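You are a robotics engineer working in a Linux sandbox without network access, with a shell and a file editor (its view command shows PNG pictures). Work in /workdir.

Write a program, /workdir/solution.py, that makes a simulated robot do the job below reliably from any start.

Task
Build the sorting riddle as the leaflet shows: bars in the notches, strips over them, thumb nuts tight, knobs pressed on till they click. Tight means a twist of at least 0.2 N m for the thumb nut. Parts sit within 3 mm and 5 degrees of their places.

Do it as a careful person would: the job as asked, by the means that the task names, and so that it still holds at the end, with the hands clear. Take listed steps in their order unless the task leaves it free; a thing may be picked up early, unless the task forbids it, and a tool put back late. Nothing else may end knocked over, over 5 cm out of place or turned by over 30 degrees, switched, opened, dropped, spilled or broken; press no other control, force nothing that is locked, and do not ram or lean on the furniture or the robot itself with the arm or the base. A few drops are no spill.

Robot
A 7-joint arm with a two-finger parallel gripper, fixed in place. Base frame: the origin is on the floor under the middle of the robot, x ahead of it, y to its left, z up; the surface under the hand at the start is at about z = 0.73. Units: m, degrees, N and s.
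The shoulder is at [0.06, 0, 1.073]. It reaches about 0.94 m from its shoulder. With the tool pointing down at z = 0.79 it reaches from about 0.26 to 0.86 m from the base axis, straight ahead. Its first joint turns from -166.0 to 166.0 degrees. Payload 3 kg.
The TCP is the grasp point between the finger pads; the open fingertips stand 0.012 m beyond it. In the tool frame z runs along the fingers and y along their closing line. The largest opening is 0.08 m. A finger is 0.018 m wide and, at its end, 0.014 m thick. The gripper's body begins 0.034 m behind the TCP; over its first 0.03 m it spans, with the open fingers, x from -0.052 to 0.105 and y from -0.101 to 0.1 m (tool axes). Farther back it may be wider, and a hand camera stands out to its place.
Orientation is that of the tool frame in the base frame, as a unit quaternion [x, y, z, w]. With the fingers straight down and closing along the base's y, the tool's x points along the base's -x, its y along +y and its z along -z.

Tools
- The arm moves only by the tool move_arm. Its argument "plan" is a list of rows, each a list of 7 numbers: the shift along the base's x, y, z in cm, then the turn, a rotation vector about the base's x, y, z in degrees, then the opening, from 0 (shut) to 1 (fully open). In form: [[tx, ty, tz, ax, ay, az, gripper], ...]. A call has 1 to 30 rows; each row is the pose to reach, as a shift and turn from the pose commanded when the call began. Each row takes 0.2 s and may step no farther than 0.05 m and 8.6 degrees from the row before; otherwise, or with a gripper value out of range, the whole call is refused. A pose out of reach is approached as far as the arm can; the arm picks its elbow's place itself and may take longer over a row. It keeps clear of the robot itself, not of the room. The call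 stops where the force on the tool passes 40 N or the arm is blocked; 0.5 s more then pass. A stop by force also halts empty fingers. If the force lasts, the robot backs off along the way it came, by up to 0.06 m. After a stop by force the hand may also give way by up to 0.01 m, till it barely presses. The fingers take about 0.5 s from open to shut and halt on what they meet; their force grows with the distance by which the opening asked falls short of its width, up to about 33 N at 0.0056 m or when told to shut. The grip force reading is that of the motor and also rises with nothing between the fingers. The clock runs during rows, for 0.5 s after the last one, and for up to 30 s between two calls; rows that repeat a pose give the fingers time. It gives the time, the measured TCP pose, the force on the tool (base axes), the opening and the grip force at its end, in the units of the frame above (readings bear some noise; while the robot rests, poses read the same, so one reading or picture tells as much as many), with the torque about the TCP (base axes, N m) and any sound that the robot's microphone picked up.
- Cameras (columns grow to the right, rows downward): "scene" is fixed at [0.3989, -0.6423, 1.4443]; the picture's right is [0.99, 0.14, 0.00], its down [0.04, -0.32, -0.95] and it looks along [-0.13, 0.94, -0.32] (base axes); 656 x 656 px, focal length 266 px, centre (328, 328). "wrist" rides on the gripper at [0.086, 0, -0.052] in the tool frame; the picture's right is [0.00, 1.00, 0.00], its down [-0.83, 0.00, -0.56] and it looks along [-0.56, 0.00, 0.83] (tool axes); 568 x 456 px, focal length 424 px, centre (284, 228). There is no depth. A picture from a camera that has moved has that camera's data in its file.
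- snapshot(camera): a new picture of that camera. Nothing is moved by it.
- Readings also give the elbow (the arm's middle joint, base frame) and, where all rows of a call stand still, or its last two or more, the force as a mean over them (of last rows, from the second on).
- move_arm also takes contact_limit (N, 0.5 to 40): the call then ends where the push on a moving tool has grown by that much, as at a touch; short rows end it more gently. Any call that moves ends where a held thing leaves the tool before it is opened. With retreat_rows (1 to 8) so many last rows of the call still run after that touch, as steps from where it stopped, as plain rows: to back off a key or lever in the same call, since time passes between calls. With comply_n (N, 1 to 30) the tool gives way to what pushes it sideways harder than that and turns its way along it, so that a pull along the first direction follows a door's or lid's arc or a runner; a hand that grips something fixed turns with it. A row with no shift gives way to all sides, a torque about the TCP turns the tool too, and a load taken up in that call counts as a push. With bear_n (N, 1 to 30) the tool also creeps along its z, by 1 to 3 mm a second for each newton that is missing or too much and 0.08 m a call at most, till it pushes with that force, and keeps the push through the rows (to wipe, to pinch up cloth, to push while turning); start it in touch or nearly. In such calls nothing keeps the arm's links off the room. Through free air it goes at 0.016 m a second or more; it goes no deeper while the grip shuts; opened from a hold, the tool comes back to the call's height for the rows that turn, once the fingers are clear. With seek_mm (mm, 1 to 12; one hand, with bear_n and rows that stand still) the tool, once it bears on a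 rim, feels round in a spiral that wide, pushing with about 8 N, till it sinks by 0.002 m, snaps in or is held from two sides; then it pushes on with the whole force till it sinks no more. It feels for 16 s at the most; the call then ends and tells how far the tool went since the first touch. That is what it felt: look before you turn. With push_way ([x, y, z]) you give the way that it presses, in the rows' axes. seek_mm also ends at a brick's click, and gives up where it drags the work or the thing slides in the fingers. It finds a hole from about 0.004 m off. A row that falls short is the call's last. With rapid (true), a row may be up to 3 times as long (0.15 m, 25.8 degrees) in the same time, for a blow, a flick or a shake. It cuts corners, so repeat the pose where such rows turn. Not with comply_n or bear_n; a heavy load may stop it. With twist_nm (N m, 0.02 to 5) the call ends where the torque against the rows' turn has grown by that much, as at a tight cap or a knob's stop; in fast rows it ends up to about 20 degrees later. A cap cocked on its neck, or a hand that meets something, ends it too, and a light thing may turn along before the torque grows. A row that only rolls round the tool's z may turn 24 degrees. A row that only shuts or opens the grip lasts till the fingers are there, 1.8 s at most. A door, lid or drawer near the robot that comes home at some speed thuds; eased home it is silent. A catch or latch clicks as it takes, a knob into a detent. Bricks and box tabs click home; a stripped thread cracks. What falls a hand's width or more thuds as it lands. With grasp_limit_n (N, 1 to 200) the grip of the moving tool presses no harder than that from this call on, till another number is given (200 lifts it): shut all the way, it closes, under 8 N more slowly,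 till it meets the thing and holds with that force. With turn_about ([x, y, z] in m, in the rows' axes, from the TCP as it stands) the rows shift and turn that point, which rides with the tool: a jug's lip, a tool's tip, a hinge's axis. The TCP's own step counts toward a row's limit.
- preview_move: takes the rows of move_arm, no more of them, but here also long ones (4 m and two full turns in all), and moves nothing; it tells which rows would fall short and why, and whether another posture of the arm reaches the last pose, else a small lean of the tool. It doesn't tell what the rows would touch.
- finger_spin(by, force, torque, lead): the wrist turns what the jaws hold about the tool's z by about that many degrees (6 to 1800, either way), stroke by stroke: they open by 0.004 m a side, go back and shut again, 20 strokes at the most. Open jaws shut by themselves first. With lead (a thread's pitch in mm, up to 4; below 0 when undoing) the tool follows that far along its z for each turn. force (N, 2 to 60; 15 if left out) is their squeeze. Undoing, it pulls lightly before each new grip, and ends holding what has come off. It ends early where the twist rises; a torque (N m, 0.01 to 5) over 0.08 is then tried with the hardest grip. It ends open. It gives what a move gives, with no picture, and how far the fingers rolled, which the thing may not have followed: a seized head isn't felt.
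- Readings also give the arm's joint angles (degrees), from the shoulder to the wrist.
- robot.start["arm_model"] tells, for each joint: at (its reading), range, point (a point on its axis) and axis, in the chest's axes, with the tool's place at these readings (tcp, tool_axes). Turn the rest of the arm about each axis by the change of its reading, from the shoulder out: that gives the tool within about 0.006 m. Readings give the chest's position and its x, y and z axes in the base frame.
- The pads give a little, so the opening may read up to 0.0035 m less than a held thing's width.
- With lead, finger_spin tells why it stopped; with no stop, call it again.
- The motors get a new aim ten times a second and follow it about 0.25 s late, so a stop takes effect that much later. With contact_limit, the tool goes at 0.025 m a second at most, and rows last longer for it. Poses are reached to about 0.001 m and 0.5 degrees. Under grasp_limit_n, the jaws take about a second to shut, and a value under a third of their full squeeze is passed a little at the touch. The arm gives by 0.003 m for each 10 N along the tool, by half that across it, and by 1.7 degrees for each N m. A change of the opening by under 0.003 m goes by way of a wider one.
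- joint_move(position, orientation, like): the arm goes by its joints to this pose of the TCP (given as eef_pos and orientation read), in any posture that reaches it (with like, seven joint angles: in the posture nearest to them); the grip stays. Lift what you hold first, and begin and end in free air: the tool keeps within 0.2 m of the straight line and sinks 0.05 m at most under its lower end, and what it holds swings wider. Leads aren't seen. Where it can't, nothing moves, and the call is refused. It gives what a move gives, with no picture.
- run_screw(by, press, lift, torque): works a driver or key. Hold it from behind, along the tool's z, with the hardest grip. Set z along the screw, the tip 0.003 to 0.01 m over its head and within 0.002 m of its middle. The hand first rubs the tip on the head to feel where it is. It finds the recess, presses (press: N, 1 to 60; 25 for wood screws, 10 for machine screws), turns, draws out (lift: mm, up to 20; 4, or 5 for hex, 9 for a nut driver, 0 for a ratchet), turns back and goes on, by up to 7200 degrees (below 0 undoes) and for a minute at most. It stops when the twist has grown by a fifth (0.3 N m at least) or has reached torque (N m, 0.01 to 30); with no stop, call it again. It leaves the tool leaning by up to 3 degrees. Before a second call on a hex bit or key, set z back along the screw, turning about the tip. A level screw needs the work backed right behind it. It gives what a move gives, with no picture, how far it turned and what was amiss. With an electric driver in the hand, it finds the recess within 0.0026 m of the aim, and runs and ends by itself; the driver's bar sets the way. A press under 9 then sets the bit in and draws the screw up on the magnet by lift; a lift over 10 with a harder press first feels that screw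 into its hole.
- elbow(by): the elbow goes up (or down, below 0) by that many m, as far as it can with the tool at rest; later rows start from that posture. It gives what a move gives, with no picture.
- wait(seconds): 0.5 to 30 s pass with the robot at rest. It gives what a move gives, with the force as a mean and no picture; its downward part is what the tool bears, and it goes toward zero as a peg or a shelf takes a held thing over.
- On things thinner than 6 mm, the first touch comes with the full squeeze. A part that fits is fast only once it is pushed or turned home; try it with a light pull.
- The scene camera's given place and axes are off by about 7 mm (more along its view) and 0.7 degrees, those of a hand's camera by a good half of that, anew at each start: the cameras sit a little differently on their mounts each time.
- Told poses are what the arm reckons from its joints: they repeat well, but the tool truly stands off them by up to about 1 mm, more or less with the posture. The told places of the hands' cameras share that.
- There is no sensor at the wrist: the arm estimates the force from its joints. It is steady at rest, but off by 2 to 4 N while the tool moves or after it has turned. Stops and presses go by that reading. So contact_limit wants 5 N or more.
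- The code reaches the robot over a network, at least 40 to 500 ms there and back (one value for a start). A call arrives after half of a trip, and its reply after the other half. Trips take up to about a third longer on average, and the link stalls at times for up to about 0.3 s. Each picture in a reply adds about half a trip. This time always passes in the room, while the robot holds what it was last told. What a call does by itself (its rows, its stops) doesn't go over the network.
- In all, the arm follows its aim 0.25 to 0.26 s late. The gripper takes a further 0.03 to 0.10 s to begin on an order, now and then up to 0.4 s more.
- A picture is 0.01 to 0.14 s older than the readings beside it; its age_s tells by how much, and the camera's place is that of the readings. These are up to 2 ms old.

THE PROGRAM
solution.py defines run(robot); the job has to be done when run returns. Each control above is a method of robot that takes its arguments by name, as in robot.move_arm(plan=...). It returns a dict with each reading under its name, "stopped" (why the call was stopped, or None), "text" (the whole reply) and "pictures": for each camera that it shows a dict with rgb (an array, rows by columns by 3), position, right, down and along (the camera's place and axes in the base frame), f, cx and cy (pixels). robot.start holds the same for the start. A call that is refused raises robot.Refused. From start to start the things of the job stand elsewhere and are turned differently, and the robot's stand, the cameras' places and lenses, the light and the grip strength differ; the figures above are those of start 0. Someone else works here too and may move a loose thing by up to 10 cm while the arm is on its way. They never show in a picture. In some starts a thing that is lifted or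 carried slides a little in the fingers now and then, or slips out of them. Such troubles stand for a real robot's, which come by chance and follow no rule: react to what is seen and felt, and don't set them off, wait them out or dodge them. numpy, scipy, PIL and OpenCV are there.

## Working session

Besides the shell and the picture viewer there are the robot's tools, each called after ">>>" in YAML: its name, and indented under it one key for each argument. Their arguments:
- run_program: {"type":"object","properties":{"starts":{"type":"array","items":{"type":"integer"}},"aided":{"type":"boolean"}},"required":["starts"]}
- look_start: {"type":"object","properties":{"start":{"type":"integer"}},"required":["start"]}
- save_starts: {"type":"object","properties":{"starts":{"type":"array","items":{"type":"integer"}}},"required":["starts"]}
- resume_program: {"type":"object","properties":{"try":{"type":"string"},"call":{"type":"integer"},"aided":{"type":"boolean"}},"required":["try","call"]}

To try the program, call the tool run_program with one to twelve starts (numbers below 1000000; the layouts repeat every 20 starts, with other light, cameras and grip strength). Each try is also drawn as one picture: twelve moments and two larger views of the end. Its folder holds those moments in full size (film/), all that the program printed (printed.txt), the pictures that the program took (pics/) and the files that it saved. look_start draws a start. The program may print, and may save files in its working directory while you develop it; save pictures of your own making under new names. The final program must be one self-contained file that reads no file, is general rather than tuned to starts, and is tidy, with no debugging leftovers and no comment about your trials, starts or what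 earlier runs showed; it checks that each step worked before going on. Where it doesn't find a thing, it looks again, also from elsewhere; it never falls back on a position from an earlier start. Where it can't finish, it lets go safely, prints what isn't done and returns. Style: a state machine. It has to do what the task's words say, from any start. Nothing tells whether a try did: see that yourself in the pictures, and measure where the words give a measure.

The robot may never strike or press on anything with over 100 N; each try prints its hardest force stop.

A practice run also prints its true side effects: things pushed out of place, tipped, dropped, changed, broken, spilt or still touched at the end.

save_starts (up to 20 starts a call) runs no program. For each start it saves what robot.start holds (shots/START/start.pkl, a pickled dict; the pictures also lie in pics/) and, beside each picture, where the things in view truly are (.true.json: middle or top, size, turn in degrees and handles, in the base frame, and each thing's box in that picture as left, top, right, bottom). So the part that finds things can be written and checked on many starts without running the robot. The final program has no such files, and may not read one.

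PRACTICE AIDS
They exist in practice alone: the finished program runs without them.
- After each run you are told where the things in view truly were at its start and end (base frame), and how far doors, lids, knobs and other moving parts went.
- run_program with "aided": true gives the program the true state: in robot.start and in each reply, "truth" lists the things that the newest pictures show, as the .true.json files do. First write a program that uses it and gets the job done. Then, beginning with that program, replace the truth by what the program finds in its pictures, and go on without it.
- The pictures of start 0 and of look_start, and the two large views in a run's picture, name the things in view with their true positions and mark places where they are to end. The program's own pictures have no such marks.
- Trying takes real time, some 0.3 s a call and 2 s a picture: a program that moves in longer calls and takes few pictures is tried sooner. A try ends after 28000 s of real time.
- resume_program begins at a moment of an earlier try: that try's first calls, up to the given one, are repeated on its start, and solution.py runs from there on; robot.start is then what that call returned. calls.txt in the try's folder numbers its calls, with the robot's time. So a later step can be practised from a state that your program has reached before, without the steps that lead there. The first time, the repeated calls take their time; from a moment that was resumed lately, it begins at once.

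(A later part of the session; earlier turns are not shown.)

```bash
cd /workdir; ls; ls src dev tmp runs; cat src/10_head.py src/20_geometry.py src/30_arm.py
```

```text
dev
pics
runs
shots
solution.py
src
start0
tmp
dev:
b.sh
base.py
dbg.py
e1.py
e2.py
e3.py
e4.py
e5.py
e6.py
v0.py

runs:
002_start1
003_start1
004_start1
006_start1
007_start1
008_start1
009_start1
010_start1
011_start1

src:
10_head.py
20_geometry.py
30_arm.py
40_camera.py
50_shapes.py

tmp:
a.png
a1.py
a2.py
a3.py
a4.py
a5.py
b.png
c.png
cal1.pkl
fit0.pkl
fit0.py
m_scene0.png
m_scene1.png
m_wrist0.png
m_wrist1.png
mont.py
tile.py
"""Builds the sorting riddle: bars, clamp strips, thumb nuts, knobs.

The hand camera is calibrated against the riddle frame. Every part is then found
by colour, measured by fitting its outline, gripped in a way that is in reach and
clear of its neighbours, measured again in the fingers, fitted and checked.

Poses are 4 x 4 matrices; lengths are in m and angles in degrees.
"""
import itertools

import cv2
import numpy as np
from scipy.optimize import least_squares
from scipy.spatial.transform import Rotation

MM = 0.001
TABLE_Z = 0.73

# The riddle, in the frame's axes: origin on the table, x along the bars.
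FRAME_TOP = 35 * MM
NOTCH_FLOOR = 25 * MM
STUD_TOP = 55 * MM
PEG_TOP = 47 * MM
NOTCH_YS = np.arange(-3, 4) * 20 * MM
STUD_X, STUD_Y = 100 * MM, 85 * MM
BAR_RADIUS, BAR_HALF = 5 * MM, 103 * MM
STRIP_HALF = np.array([95, 12, 5]) * MM
NUT_HEIGHT, NUT_PITCH = 15 * MM, 1.0
KNOB_HEIGHT = 34 * MM

# The hand.
MAX_GAP = 0.08
FINGER_TIP = 12 * MM


# ---------------------------------------------------------------- geometry

def pose(position=(0, 0, 0), rotation=np.eye(3)):
    matrix = np.eye(4)
    matrix[:3, :3], matrix[:3, 3] = rotation, position
    return matrix


def shift(x=0.0, y=0.0, z=0.0):
    return pose((x, y, z))


def turn(x=0.0, y=0.0, z=0.0):
    """The turn by a rotation vector."""
    return pose(rotation=Rotation.from_rotvec([x, y, z], degrees=True).as_matrix())


def inverse(matrix):
    rotation = matrix[:3, :3].T
    return pose(-rotation @ matrix[:3, 3], rotation)


def apply(matrix, points):
    return np.asarray(points) @ matrix[:3, :3].T + matrix[:3, 3]


def rotation_vector(matrix):
    return Rotation.from_matrix(matrix[:3, :3]).as_rotvec(degrees=True)


def difference(start, end):
    """The shift and the turn, in the base's axes, from one pose to another."""
    return end[:3, 3] - start[:3, 3], rotation_vector(end @ inverse(start))


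def displaced(start, offset, rotation=(0, 0, 0)):
    """A pose shifted and turned on the spot, in the base's axes."""
    return pose(start[:3, 3] + offset, turn(*rotation)[:3, :3] @ start[:3, :3])


def raised(start, height):
    return shift(z=height) @ start


def heading(vector):
    return np.degrees(np.arctan2(vector[1], vector[0]))


def unit(vectors):
    return vectors / np.linalg.norm(vectors, axis=-1, keepdims=True)


def distance(a, b):
    """The distance between two poses."""
    return np.linalg.norm(a[:3, 3] - b[:3, 3])


def boxes(*corners):
    """Boxes as an array of lowest and highest corners, from opposite corners in mm."""
    return np.sort(np.array(corners, float), axis=1) * MM


def hidden(points, eye, solid, margin):
    """Which points lie behind one of the boxes, grown by the margin, seen from the eye."""
    ray = (eye - points)[:, None] + 1e-12
    a = (solid[:, 0] - margin - points[:, None]) / ray
    b = (solid[:, 1] + margin - points[:, None]) / ray
    enter, leave = np.minimum(a, b).max(2), np.maximum(a, b).min(2)
    return ((enter < leave) & (leave > 0) & (enter < 1)).any(1)


DOWN = turn(y=180)


# ---------------------------------------------------------------- the arm

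class Trouble(Exception):
    """A step went wrong in a way that calls for a fresh look."""


class Arm:
    """Moves the tool to poses, and keeps track of the pose last commanded."""

    ROWS_PER_CALL = 20
    ROW_TURN = 8.0
    SPIN_MIDDLE = 45.0

    def __init__(self, robot):
        self.robot = robot
        self.shoulder = np.add(robot.start["chest position"], robot.start["arm_model"]["point"][0])
        self.read(robot.start)
        self.aim = self.tcp
        self.opening = min(self.gap / MAX_GAP, 1.0)

    def read(self, reply):
        self.reply = reply
        self.tcp = pose(reply["eef_pos"], Rotation.from_quat(reply["orientation"]).as_matrix())
        self.gap = reply["finger_gap"]
        self.force = np.array(reply.get("mean force", reply["ft_force"]))

    def row(self, target):
        offset, rotation = difference(self.aim, target)
        return [float(value) for value in (*offset * 100, *rotation, self.opening)]

    def follow(self, path, **options):
        """Runs through poses a row apart. Returns why it stopped early, or None."""
        for first in range(0, len(path), self.ROWS_PER_CALL):
            part = path[first:first + self.ROWS_PER_CALL]
            self.read(self.robot.move_arm(plan=[self.row(step) for step in part], **options))
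            if self.reply["stopped"]:
                self.aim = self.tcp
                return self.reply["stopped"]
            self.aim = part[-1]
        return None

    def line(self, start, end, step):
        offset, rotation = difference(start, end)
        count = int(max(np.linalg.norm(offset) / step, np.linalg.norm(rotation) / self.ROW_TURN)) + 1
        return [displaced(start, offset * k / count, rotation * k / count) for k in range(1, count + 1)]

    def move(self, target, step=0.03, **options):
        return self.follow(self.line(self.aim, target, step), **options)

    def grip(self, gap, **options):
        self.opening = gap / MAX_GAP
        return self.follow([self.aim], **options)

    def rest(self, seconds=0.5):
        self.read(self.robot.wait(seconds=seconds))

    def settle(self, target, tolerance=0.25 * MM):
        """Goes to a pose and trims the aim till the tool reads as being there."""
        self.move(target)
        for _ in range(4):
            offset, rotation = difference(self.tcp, target)
            if np.linalg.norm(offset[:2]) < tolerance and np.linalg.norm(rotation) < 0.2:
                break
            self.move(displaced(self.aim, 0.7 * offset, 0.7 * rotation))

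    def polar(self, tool):
        """A pose as azimuth, radius and height round the shoulder, lean (two values) and spin."""
        reach = tool[:3, 3] - self.shoulder
        azimuth = heading(reach)
        local = turn(z=-azimuth) @ tool @ DOWN
        axis = np.cross([0, 0, 1], local[:3, 2])
        lean = axis / max(np.linalg.norm(axis), 1e-9) * np.degrees(np.arccos(np.clip(local[2, 2], -1, 1)))
        spin = heading((turn(*-lean) @ local)[:3, 0])
        spin = (spin - self.SPIN_MIDDLE + 180) % 360 + self.SPIN_MIDDLE - 180
        return np.array([azimuth, np.hypot(*reach[:2]), tool[2, 3], lean[0], lean[1], spin])

    def from_polar(self, azimuth, radius, height, lean_x=0.0, lean_y=0.0, spin=0.0):
        return (shift(*self.shoulder[:2]) @ turn(z=azimuth) @ shift(radius, 0, height)
                @ turn(lean_x, lean_y) @ turn(z=spin) @ DOWN)

    def arc(self, start, end, step=0.035):
        """A path round the shoulder on which the wrist stays within its range."""
        a, b = self.polar(start), self.polar(end)
        corners = [self.from_polar(*(a + (b - a) * share)) for share in np.linspace(0, 1, 9)]
        steps = [difference(p, q) for p, q in zip(corners, corners[1:])]
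        rows = 8 * max(max(np.linalg.norm(o) / step, np.linalg.norm(r) / self.ROW_TURN) for o, r in steps)
        return [self.from_polar(*(a + (b - a) * share)) for share in np.linspace(0, 1, int(rows) + 2)[1:]]
```

```bash
cd /workdir; cat src/40_camera.py src/50_shapes.py; cat dev/dbg.py dev/b.sh
```

```text
# ---------------------------------------------------------------- pictures

NOMINAL_MOUNT = shift(0.086, 0, -0.0515) @ turn(y=-34.24) @ turn(z=90)


def finger_boxes(gap):
    """The fingers in the tool's axes; they grow thicker towards the palm."""
    inner = gap / 2 / MM
    return boxes(*[((-width, side * inner, front), (width, side * (inner + thickness), back))
                   for side in (1, -1)
                   for width, thickness, front, back in ((9, 15, 12, -6), (10, 21, -6, -16), (11, 27, -16, -34))])


class View:
    """A picture, with the pose of what carries its camera and the camera's place on that."""

    def __init__(self, picture, carrier, mount=np.eye(4), gap=None):
        self.rgb = picture["rgb"].astype(np.float32)
        self.focal = picture["f"]
        self.centre = np.array([picture["cx"], picture["cy"]]) - 0.5
        self.carrier, self.mount, self.gap = carrier, mount, gap

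    @property
    def pose(self):
        return self.carrier @ self.mount

    def pixels(self, points):
        """Projects points that are given in the camera's axes."""
        return points[..., :2] / np.maximum(points[..., 2:], 1e-3) * self.focal + self.centre

    def project(self, points):
        return self.pixels(apply(inverse(self.pose), points))

    def on_level(self, pixels, height):
        """Where the rays through pixels meet a level plane."""
        flat = (np.asarray(pixels, float) - self.centre) / self.focal
        rays = np.concatenate([flat, np.ones_like(flat[..., :1])], -1) @ self.pose[:3, :3].T
        eye = self.pose[:3, 3]
        return eye + rays * ((height - eye[2]) / np.minimum(rays[..., 2:], -1e-3))

    def shows(self, points, border=4, margin=1.5 * MM):
        """Which points, in the camera's axes, are in the picture and not behind a finger."""
        pixels = self.pixels(points)
        size = np.array(self.rgb.shape[1::-1])
        seen = (points[:, 2] > 0.02) & (pixels > border).all(1) & (pixels < size - 1 - border).all(1)
        if self.gap is not None:
            seen &= ~hidden(apply(self.mount, points), self.mount[:3, 3], finger_boxes(self.gap), margin)
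        return seen

    def trace(self, pixels, normals, reach):
        """The strongest step of colour along each normal: its offset, and whether there is one."""
        offsets = np.arange(-reach - 1, reach + 1.25, 0.5)
        along = normals[:, ::-1] * [1, -1]
        profile = 0
        for slide in (-1.5, -0.5, 0.5, 1.5):
            grid = (pixels + along * slide)[:, None] + normals[:, None] * offsets[:, None]
            profile = profile + cv2.remap(self.rgb, grid.astype(np.float32), None, cv2.INTER_CUBIC,
                                          borderMode=cv2.BORDER_REPLICATE) / 4
        steps = np.linalg.norm(profile[:, 2:] - profile[:, :-2], axis=2)
        offsets = offsets[1:-1]
        left, middle, right = steps[:, :-2], steps[:, 1:-1], steps[:, 2:]
        peaks = np.where((middle >= left) & (middle >= right), middle, 0)
        best = (peaks * (1 - 0.5 * (offsets[1:-1] / reach) ** 2)).argmax(1)
        left, middle, right, peaks = (v[np.arange(len(best)), best] for v in (left, middle, right, peaks))
        between = 0.5 * (left - right) / np.minimum(left - 2 * middle + right, -1e-6)
        return offsets[1:-1][best] + 0.5 * np.clip(between, -1, 1), peaks > 7


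def fit(views, outline, place, spread, reaches, covers=()):
    """Fits a thing's outline to the edges in pictures.

    outline(eye) gives edge points and their directions in the thing's axes. place(x, view)
    gives the thing's pose in the camera's axes for the unknowns x, which start at 0 and are
    expected within spread. covers are (pose, boxes) that may hide edges. Returns x and the
    share of the outline that lies on an edge.
    """
    x, share = np.zeros(len(spread)), 0.0
    for reach in reaches:
        matches, expected = [], 0
        for view in views:
            placed = place(x, view)
            points, directions = outline(inverse(placed)[:3, 3])
            seen = view.shows(apply(placed, points), margin=(0.5 + 0.3 * reach) * MM)
            for where, solid in covers:
                local = inverse(where) @ view.pose
                seen &= ~hidden(apply(local @ placed, points), local[:3, 3], solid, 0.7 * MM)
            if not seen.any():
                continue
            points, directions = points[seen], directions[seen]
            pixels = view.pixels(apply(placed, points))
            along = view.pixels(apply(placed, points + directions * 0.1 * MM)) - pixels
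            normals = unit(along[:, ::-1] * [1, -1] + 1e-9)
            offsets, found = view.trace(pixels, normals, reach)
            edges = pixels + normals * offsets[:, None]
            matches.append((view, points[found], edges[found], normals[found]))
            expected += len(points)
        if sum(len(points) for _, points, _, _ in matches) < 12:
            return x * spread, 0.0
        scale = max(reach / 6, 0.4)

        def misses(x):
            return np.concatenate([((view.pixels(apply(place(x * spread, view), points)) - edges) * normals).sum(1)
                                   for view, points, edges, normals in matches])

        def costs(x):
            miss = misses(x) / scale
            return np.concatenate([np.sign(miss) * np.sqrt(np.log1p(miss ** 2)), x])

        x = least_squares(costs, x / spread, method="lm", max_nfev=40 * len(x)).x
        share = (np.abs(misses(x)) < 1.2).sum() / expected
        x = x * spread
    return x, share


# ---------------------------------------------------------------- shapes

def edges(*segments):
    """Points and directions along straight edges, each given as start, end (mm) and count."""
    points = [np.linspace(start, end, count) for start, end, count in segments]
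    directions = [np.tile(unit(np.subtract(end, start)), (count, 1)) for start, end, count in segments]
    return np.vstack(points) * MM, np.vstack(directions)


def joined(*outlines):
    return tuple(np.vstack(part) for part in zip(*outlines))


def ring(radius, z, x=0.0, count=40):
    """Points and directions of a level circle, given in mm."""
    angles = (np.arange(count) + 0.5) * 2 * np.pi / count
    cos, sin, zero = np.cos(angles), np.sin(angles), np.zeros(count)
    return np.c_[x + radius * cos, radius * sin, zero + z] * MM, np.c_[-sin, cos, zero]


def near_side(outline, eye, sign=1):
    """The half of a ring that faces the eye (or, with sign -1, faces away)."""
    points, directions = outline
    outward = np.cross(directions, [0, 0, 1])
    keep = sign * (outward * unit((eye - points) * [1, 1, 0])).sum(1) > 0.15
    return points[keep], directions[keep]


def flanks(radius, low, high, eye, count=6):
    """The two lines along which an upright cylinder's side is seen to end."""
    spread = np.degrees(np.arccos(min(radius * MM / np.hypot(*eye[:2]), 1)))
    feet = [apply(turn(z=heading(eye) + side * spread), [radius, 0, 0]) for side in (1, -1)]
    return edges(*[(foot + [0, 0, low], foot + [0, 0, high], count) for foot in feet])


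def unhidden(outline, eye, solid):
    points, directions = outline
    keep = ~hidden(points, eye, solid, -0.4 * MM)
    return points[keep], directions[keep]


SIGNS = list(itertools.product((1, -1), repeat=2))

FRAME_SOLID = boxes(*[box for s in (1, -1) for box in (
    ((-112, s * 75, 0), (112, s * 95, 35)),
    ((s * 88, -95, 0), (s * 112, 95, 25)),
    ((s * 104, -95, 0), (s * 112, 95, 35)),
    ((s * 88, 65.3, 0), (s * 112, 95, 35)),
    ((s * 88, -65.3, 0), (s * 112, -95, 35)),
    *[((s * 88, y - 4.7, 0), (s * 112, y + 4.7, 32.5)) for y in range(-50, 51, 20)],
    *[((s * 88, y - 2.1, 0), (s * 112, y + 2.1, 35)) for y in range(-50, 51, 20)],
    ((-85, s * 95, 0), (85, s * 115, 14)),
    ((s * 112, -72, 0), (s * 132, 72, 14)),
    ((-3, s * 82, 35), (3, s * 88, 47)),
    ((s * 97, 82, 35), (s * 103, 88, 55)),
    ((s * 97, -82, 35), (s * 103, -88, 55)))])

FRAME_RIM = edges(*[edge for s in (1, -1) for edge in (
    ((-110, s * 95, 35), (110, s * 95, 35), 56),
    ((s * 112, -93, 35), (s * 112, 93, 35), 48),
    ((-86, s * 75, 35), (86, s * 75, 35), 40),
    ((-84, s * 75, 0), (84, s * 75, 0), 20),
    ((s * 88, -71, 0), (s * 88, 71, 0), 20))])

FRAME_DETAIL = edges(*[edge for s, t in SIGNS for edge in (
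    ((s * 112, t * 95, 3), (s * 112, t * 95, 32), 8),
    *[((s * 104, y + t, 35), (s * 104, y + 3 * t, 35), 1) for y in range(-60, 61, 20)],
    *[((s * 88, y + t, 25), (s * 88, y + 3 * t, 25), 1) for y in range(-60, 61, 20)],
    *[((s * 91, y + t * 7.9, 35), (s * 101, y + t * 7.9, 35), 3) for y in range(-60, 61, 20)],
    *[((s * 91, y + t * 5.3, 32.5), (s * 101, y + t * 5.3, 32.5), 3) for y in range(-60, 61, 20)])])


def frame_rim(eye):
    return unhidden(FRAME_RIM, eye, FRAME_SOLID)


def frame_outline(eye):
    return unhidden(joined(FRAME_RIM, FRAME_DETAIL), eye, FRAME_SOLID)


import pickle, time
np.set_printoptions(precision=4,suppress=True,linewidth=170)
LOG=[]
class Dev:
    def __init__(s,robot,mount=None,frame=None):
        s.arm=Arm(robot); s.robot=robot; s.mount=NOMINAL_MOUNT if mount is None else mount; s.frame=frame
    def look(s,tag=''):
        s.arm.rest(); q=s.robot.snapshot(camera='wrist'); p=q['pictures']['wrist']
        LOG.append(dict(tag=tag,pic=p,tcp=s.arm.tcp,gap=s.arm.gap,mount=s.mount,frame=s.frame,truth=q.get('truth')))
        return View(p,s.arm.tcp,s.mount,s.arm.gap)
    def travel(s,T,h=0.83):
        a=s.arm; up=raised(a.aim,max(0,h-a.aim[2,3])); ov=raised(T,max(0,h-T[2,3]))
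        r=a.follow(a.line(a.aim,up,.03)+a.arc(up,ov)+a.line(ov,T,.03))
        if r: print('travel stopped',r)
    def say(s,tag):
        r=s.arm.reply
        print(tag,(s.arm.tcp[:3,3]*1000).round(1),'F',r['ft_force'],r['wrist_torque'],'gap',r['finger_gap'],r['grip_force'],r['stopped'],[l for l in r['text'].split('\n') if l.split(':')[0] not in('clock','eef_pos','orientation','ft_force','wrist_torque','finger_gap','grip_force','joint angles','elbow','chest position','chest axes','mean force') and not l.startswith('stopped') and not l.startswith('joints allow')])
    def save(s): pickle.dump(LOG,open('log.pkl','wb'))
#!/bin/bash
cd /workdir; cat src/[1-5]*.py dev/dbg.py $1 > solution.py; python3 -c "import solution"
```

```bash
cd /workdir; cat dev/e3.py dev/e4.py dev/e5.py dev/e6.py; cat tmp/tile.py tmp/a2.py
```

```text
def run(robot):
    d=Dev(robot); a=d.arm
    F=shift(.618,-.12,.73)@turn(z=-90); d.frame=F
    views=[]
    for yaw,pitch in((0,10),(90,10),(-80,10),(170,10)):
        R=turn(z=yaw)@turn(y=pitch)@DOWN
        T=shift(.618,-.12,.765)@R@NOMINAL_MOUNT; T[:3,3]=[.618,-.12,.765]
        d.travel(T@shift(0,.02,-.24)@inverse(NOMINAL_MOUNT)); views.append(d.look('cal'))
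    for outline,reaches in((frame_rim,(16,10,6)),(frame_outline,(3,2))):
        M=d.mount; t=time.time()
        x,sh=fit(views,outline,lambda x,v:inverse(v.carrier@M@shift(*x[:3])@turn(*x[3:6]))@F@shift(*x[6:9])@turn(z=x[9]),np.array([.003]*3+[.4]*3+[.01,.01,.001,1]),reaches)
        d.mount=M@shift(*x[:3])@turn(*x[3:6]); F=F@shift(*x[6:9])@turn(z=x[9]); print(x,sh,time.time()-t)
        for v in views: v.mount=d.mount
    print(repr(d.mount),repr(F)); d.frame=F
    for k in range(7):
        B=shift(.602,.185,.753)@turn(z=96)@shift(0,(3-k)*.034,0)
        G=shift(-.031,0,.008)@DOWN
        G=shift(.031,0,.008)@DOWN
        d.travel(B@G@shift(z=-.04)); a.grip(.022); d.look('bar hover')
        a.move(B@G,contact_limit=8); a.grip(0); d.say('closed'); d.look('bar closed')
        S=F@shift(0,NOTCH_YS[k],.03)@turn(z=180)
        d.travel(raised(S@G,.025)); d.say('over'); d.look('bar over')
        a.settle(raised(S@G,.012)); a.move(raised(S@G,.004),step=.002,contact_limit=5); d.say('down'); d.look('bar down')
        a.grip(.018); d.say('open'); a.move(raised(a.aim,.03)); d.look('bar done')
    d.save()
def run(robot):
    M=NOMINAL_MOUNT@shift(.0033,-.00095,.0012)@turn(-.07,.33,-.17)
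    F=shift(.618,-.12,.7305)@turn(z=-90)
    d=Dev(robot,M,F); a=d.arm
    def refit(tag,covers=()):
        v=d.look(tag); F=d.frame
        x,sh=fit([v],frame_outline,lambda x,v:inverse(v.pose)@F@shift(*x[:3])@turn(z=x[3]),np.array([.001,.001,.0005,.3]),(4,2,2),covers)
        print(tag,'frame',x*[1000,1000,1000,1],sh); return F@shift(*x[:3])@turn(z=x[3])
    for (x,y,yaw),side in(((.405,-.078,69+180),-1),((.489,-.528,38),1)):
        B=shift(x,y,.735)@turn(z=yaw)
        G=shift(-.02,0,.009)@DOWN
        a.opening=.6; d.travel(B@G@shift(z=-.05)); d.look('strip hover')
        a.move(B@G,contact_limit=8); a.grip(0); d.say('closed'); d.look('strip closed')
        seat=shift(side*STUD_X,0,.04)@turn(z=90)
        d.travel(raised(F@seat@G,.025),.84); d.say('over'); F2=refit('strip over')
        S=F2@seat@G
        a.settle(raised(S,.022)); d.look('strip aimed'); a.move(raised(S,-.002),step=.003,contact_limit=6); d.say('down'); d.look('strip down')
        a.grip(.04); d.say('open'); a.move(raised(a.aim,.04)); d.look('strip done')
    d.save()
def run(robot):
    M=NOMINAL_MOUNT@shift(.0033,-.00095,.0012)@turn(-.07,.33,-.17)
    F=shift(.6185,-.1197,.7305)@turn(z=-90)
    d=Dev(robot,M,F); a=d.arm
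    for k,((x,y,yaw),(sx,sy),pyaw,err) in enumerate((((.479,-.246,-45),(1,-1),-90,0),((.453,-.412,0),(-1,-1),90,.0012))):
        B=shift(x,y,.73)@turn(z=yaw)
        G=shift(0,0,.015)@DOWN
        a.opening=.55; d.travel(B@G@shift(z=-.04)); d.look('nut hover')
        a.move(B@G,contact_limit=8); a.grip(0); d.say('closed'); d.look('nut closed')
        S=pose(apply(F,[sx*STUD_X+err,sy*STUD_Y,STUD_TOP]))@turn(z=pyaw)@G
        d.travel(raised(S,.01),.84); d.look('nut over')
        a.settle(raised(S,.004)); a.move(raised(S,-.006),step=.001,contact_limit=5); d.say('down'); d.look('nut down')
        if k==1:
            a.read(robot.move_arm(plan=[[0,0,0,0,0,0,0]]*3,bear_n=6,seek_mm=3)); a.aim=a.tcp; d.say('seek')
        for i in range(5):
            a.read(robot.finger_spin(by=1080,lead=1.0,torque=0.35)); a.aim=a.tcp; d.say('spin'); print(a.reply['joint angles'],a.reply['clock']); a.opening=a.gap/MAX_GAP;  d.look('nut spun')
            if i==0: print(a.reply.keys())
            if a.tcp[2,3]<.7915 and i>1: break
        a.grip(.04); a.move(raised(a.aim,.04)); d.look('nut done')
    d.save()
def run(robot):
    M=NOMINAL_MOUNT@shift(.0033,-.00095,.0012)@turn(-.07,.33,-.17)
    F=shift(.6185,-.1197,.7305)@turn(z=-90)
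    d=Dev(robot,M,F); a=d.arm; t0=time.time()
    def nut(x,y):
        T=[t for t in robot.snapshot(camera='wrist')['truth'] if t['name']=='thumb nut']
        t=min(T,key=lambda t:np.hypot(t['centre'][0]-x,t['centre'][1]-y)); return t['centre'],t['yaw'],t['tilt']
    x,y,yaw,sx,sy,pyaw=.453,-.412,0,-1,-1,90
    B=shift(x,y,.73)@turn(z=yaw); G=shift(0,0,.015)@DOWN
    a.opening=.55; d.travel(B@G@shift(z=-.04)); d.look('nut hover'); print(nut(x,y))
    a.move(B@G,contact_limit=8); a.grip(0); d.say('closed'); d.look('nut closed')
    S=pose(apply(F,[sx*STUD_X,sy*STUD_Y,STUD_TOP]))@turn(z=pyaw)@G
    d.travel(raised(S,.01),.84); d.look('nut over')
    a.settle(raised(S,.004)); a.move(raised(S,-.006),step=.001,contact_limit=5); d.say('down'); d.look('nut down'); print(nut(*S[:2,3]))
    def stroke(angle,drop,**k):
        n=int(abs(angle)/22.5+.99); s=a.aim
        return a.follow([raised(s,-drop*i/n)@turn(z=angle*i/n) for i in range(1,n+1)],**k)
    a.ROWS_PER_CALL=7
    for i in range(17):
        r=stroke(150,.00042,twist_nm=0.25); d.say('stroke %d'%i); print('   ',nut(*S[:2,3]),a.reply['clock'],round(time.time()-t0))
        if r: break
        a.grip(.034); stroke(-150,0); a.grip(0)
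    for i in range(8):
        stroke(4,0); d.say('more'); print('   ',nut(*S[:2,3]))
    a.grip(.04); a.move(raised(a.aim,.04)); d.look('nut done')
    d.save()
import sys, numpy as np, cv2
# usage: tile.py out cols scale files...
out=sys.argv[1]; cols=int(sys.argv[2]); sc=float(sys.argv[3])
ims=[]
for f in sys.argv[4:]:
    crop=None
    if '@' in f:
        f,c=f.split('@'); crop=[int(x) for x in c.split(',')]
    im=cv2.imread(f)
    if crop: im=im[crop[1]:crop[3],crop[0]:crop[2]]
    im=cv2.resize(im,None,fx=sc,fy=sc,interpolation=cv2.INTER_CUBIC if sc>1 else cv2.INTER_AREA)
    cv2.putText(im,f.split('/')[-1][:14],(3,14),0,0.45,(0,255,255),1)
    ims.append(im)
h=max(i.shape[0] for i in ims); w=max(i.shape[1] for i in ims)
ims=[np.pad(i,((0,h-i.shape[0]),(0,w-i.shape[1]),(0,0))) for i in ims]
while len(ims)%cols: ims.append(ims[0]*0)
cv2.imwrite(out,np.vstack([np.hstack(ims[i:i+cols]) for i in range(0,len(ims),cols)]))
import pickle, numpy as np, json, cv2
def truth(s):
    t={}
    for c in ('scene','wrist'):
        for th in json.load(open(f'shots/{s}/pics/000_{c}.true.json'))['things']:
            t[(th['name'],tuple(th['centre']))]=th
    return t
if __name__=='__main__':
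  for a,b in((2,22),(7,27),(11,31)):
    print(set(truth(a))^set(truth(b)))
    for s in (a,b):
        d=pickle.load(open(f'shots/{s}/start.pkl','rb'));print(s,d['eef_pos'],d['pictures']['scene']['position'],d['pictures']['scene']['f'])
  # ortho maps from the scene camera
  ims=[]
  for s in range(20):
    d=pickle.load(open(f'shots/{s}/start.pkl','rb'));p=d['pictures']['scene']
    xs=np.arange(1.15,-0.2,-0.004);ys=np.arange(1.15,-0.75,-0.004)
    P=np.stack(np.broadcast_arrays(xs[:,None],ys[None],0.735),-1)-p['position']
    z=P@p['along'];u=P@p['right']/z*p['f']+p['cx']-.5;v=P@p['down']/z*p['f']+p['cy']-.5
    u[z<0]=-5
    im=cv2.remap(p['rgb'],u.astype(np.float32),v.astype(np.float32),cv2.INTER_LINEAR)
    cv2.circle(im,(int(1.15/.004),int((1.15-.06)/.004)),int(.78/.004),(255,255,0),1)
    cv2.putText(im,str(s),(5,25),0,1,(255,255,0),2);ims.append(im[...,::-1])
  cv2.imwrite('tmp/a.png',np.vstack([np.hstack(ims[i:i+4]) for i in range(0,20,4)]))
```

```bash
cd /workdir; python3 tmp/a2.py >/dev/null; ls start0 start0/pics; ls runs/011_start1 runs/010_start1; cat shots/0/pics/000_scene.true.json | head -c 2500
```

```text
start0:
pics

start0/pics:
000_scene.json
000_scene.png
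000_wrist.json
000_wrist.png
runs/010_start1:
calls.txt
film
film.png
log.pkl
pics
printed.txt
solution.py

runs/011_start1:
calls.txt
film
film.png
log.pkl
pics
printed.txt
solution.py
{"time_s": 0.0, "things": [{"name": "aluminium bar", "centre": [0.214, 0.517, 0.753], "size": [0.01, 0.01, 0.206], "yaw": 45.0, "tilt": 90, "foot_top_z": [0.748, 0.758], "box": [324, 371, 331, 393]}, {"name": "aluminium bar", "centre": [0.247, 0.527, 0.753], "size": [0.01, 0.01, 0.206], "yaw": 45.0, "tilt": 90, "foot_top_z": [0.748, 0.758], "box": [330, 370, 338, 393]}, {"name": "aluminium bar", "centre": [0.279, 0.536, 0.753], "size": [0.01, 0.01, 0.206], "yaw": 45.0, "tilt": 90, "foot_top_z": [0.748, 0.758], "box": [337, 370, 345, 392]}, {"name": "aluminium bar", "centre": [0.312, 0.545, 0.753], "size": [0.01, 0.01, 0.206], "yaw": 45.0, "tilt": 90, "foot_top_z": [0.748, 0.758], "box": [343, 370, 352, 392]}, {"name": "aluminium bar", "centre": [0.345, 0.555, 0.753], "size": [0.01, 0.01, 0.206], "yaw": 45.0, "tilt": 90, "foot_top_z": [0.748, 0.758], "box": [349, 369, 359, 391]}, {"name": "aluminium bar", "centre": [0.377, 0.564, 0.753], "size": [0.01, 0.01, 0.206], "yaw": 45.0, "tilt": 90, "foot_top_z": [0.748, 0.758], "box": [355, 369, 366, 391]}, {"name": "aluminium bar", "centre": [0.41, 0.573, 0.753], "size": [0.01, 0.01, 0.206], "yaw": 45.0, "tilt": 90, "foot_top_z": [0.748, 0.758], "box": [361, 369, 373, 390]}, {"name": "clamp strip", "centre": [0.797, 0.008, 0.735], "size": [0.19, 0.024, 0.01], "yaw": 125.0, "tilt": 0, "foot_top_z": [0.73, 0.74], "box": [465, 464, 534, 521]}, {"name": "clamp strip", "centre": [0.533, 0.135, 0.735], "size": [0.19, 0.024, 0.01], "yaw": 48.0, "tilt": 0, "foot_top_z": [0.73, 0.74], "box": [379, 433, 418, 464]}, {"name": "thumb nut", "centre": [0.772, 0.248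, 0.737], "size": [0.026, 0.026, 0.015], "yaw": -27.0, "tilt": 0, "foot_top_z": [0.73, 0.745], "box": [457, 428, 466, 435]}, {"name": "thumb nut", "centre": [0.855, 0.142, 0.737], "size": [0.026, 0.026, 0.015], "yaw": 79.0, "tilt": 0, "foot_top_z": [0.73, 0.745], "box": [493, 451, 503, 460]}, {"name": "thumb nut", "centre": [0.884, 0.186, 0.737], "size": [0.026, 0.026, 0.015], "yaw": 155.0, "tilt": 0, "foot_top_z": [0.73, 0.745], "box": [496, 443, 506, 451]}, {"name": "thumb nut", "centre": [0.559, 0.041, 0.737], "size": [0.026, 0.026, 0.015], "yaw": -70.0, "tilt": 0, "foot_top_z": [0.73, 0.745], "box": [406, 464, 416, 473]}, {"name": "red knob", "centre": [0.691, 0.21, 0.747], "size": [0.028, 0.028, 0.034], "yaw": -76.0, "tilt": 0, "foot_top_z": [0.73, 0.764], "box": [438, 429, 446, 440]}, {"name": "red knob", "centre": [0.74, 0.319, 0.747], "size": [0.028, 0.028, 0.0
```

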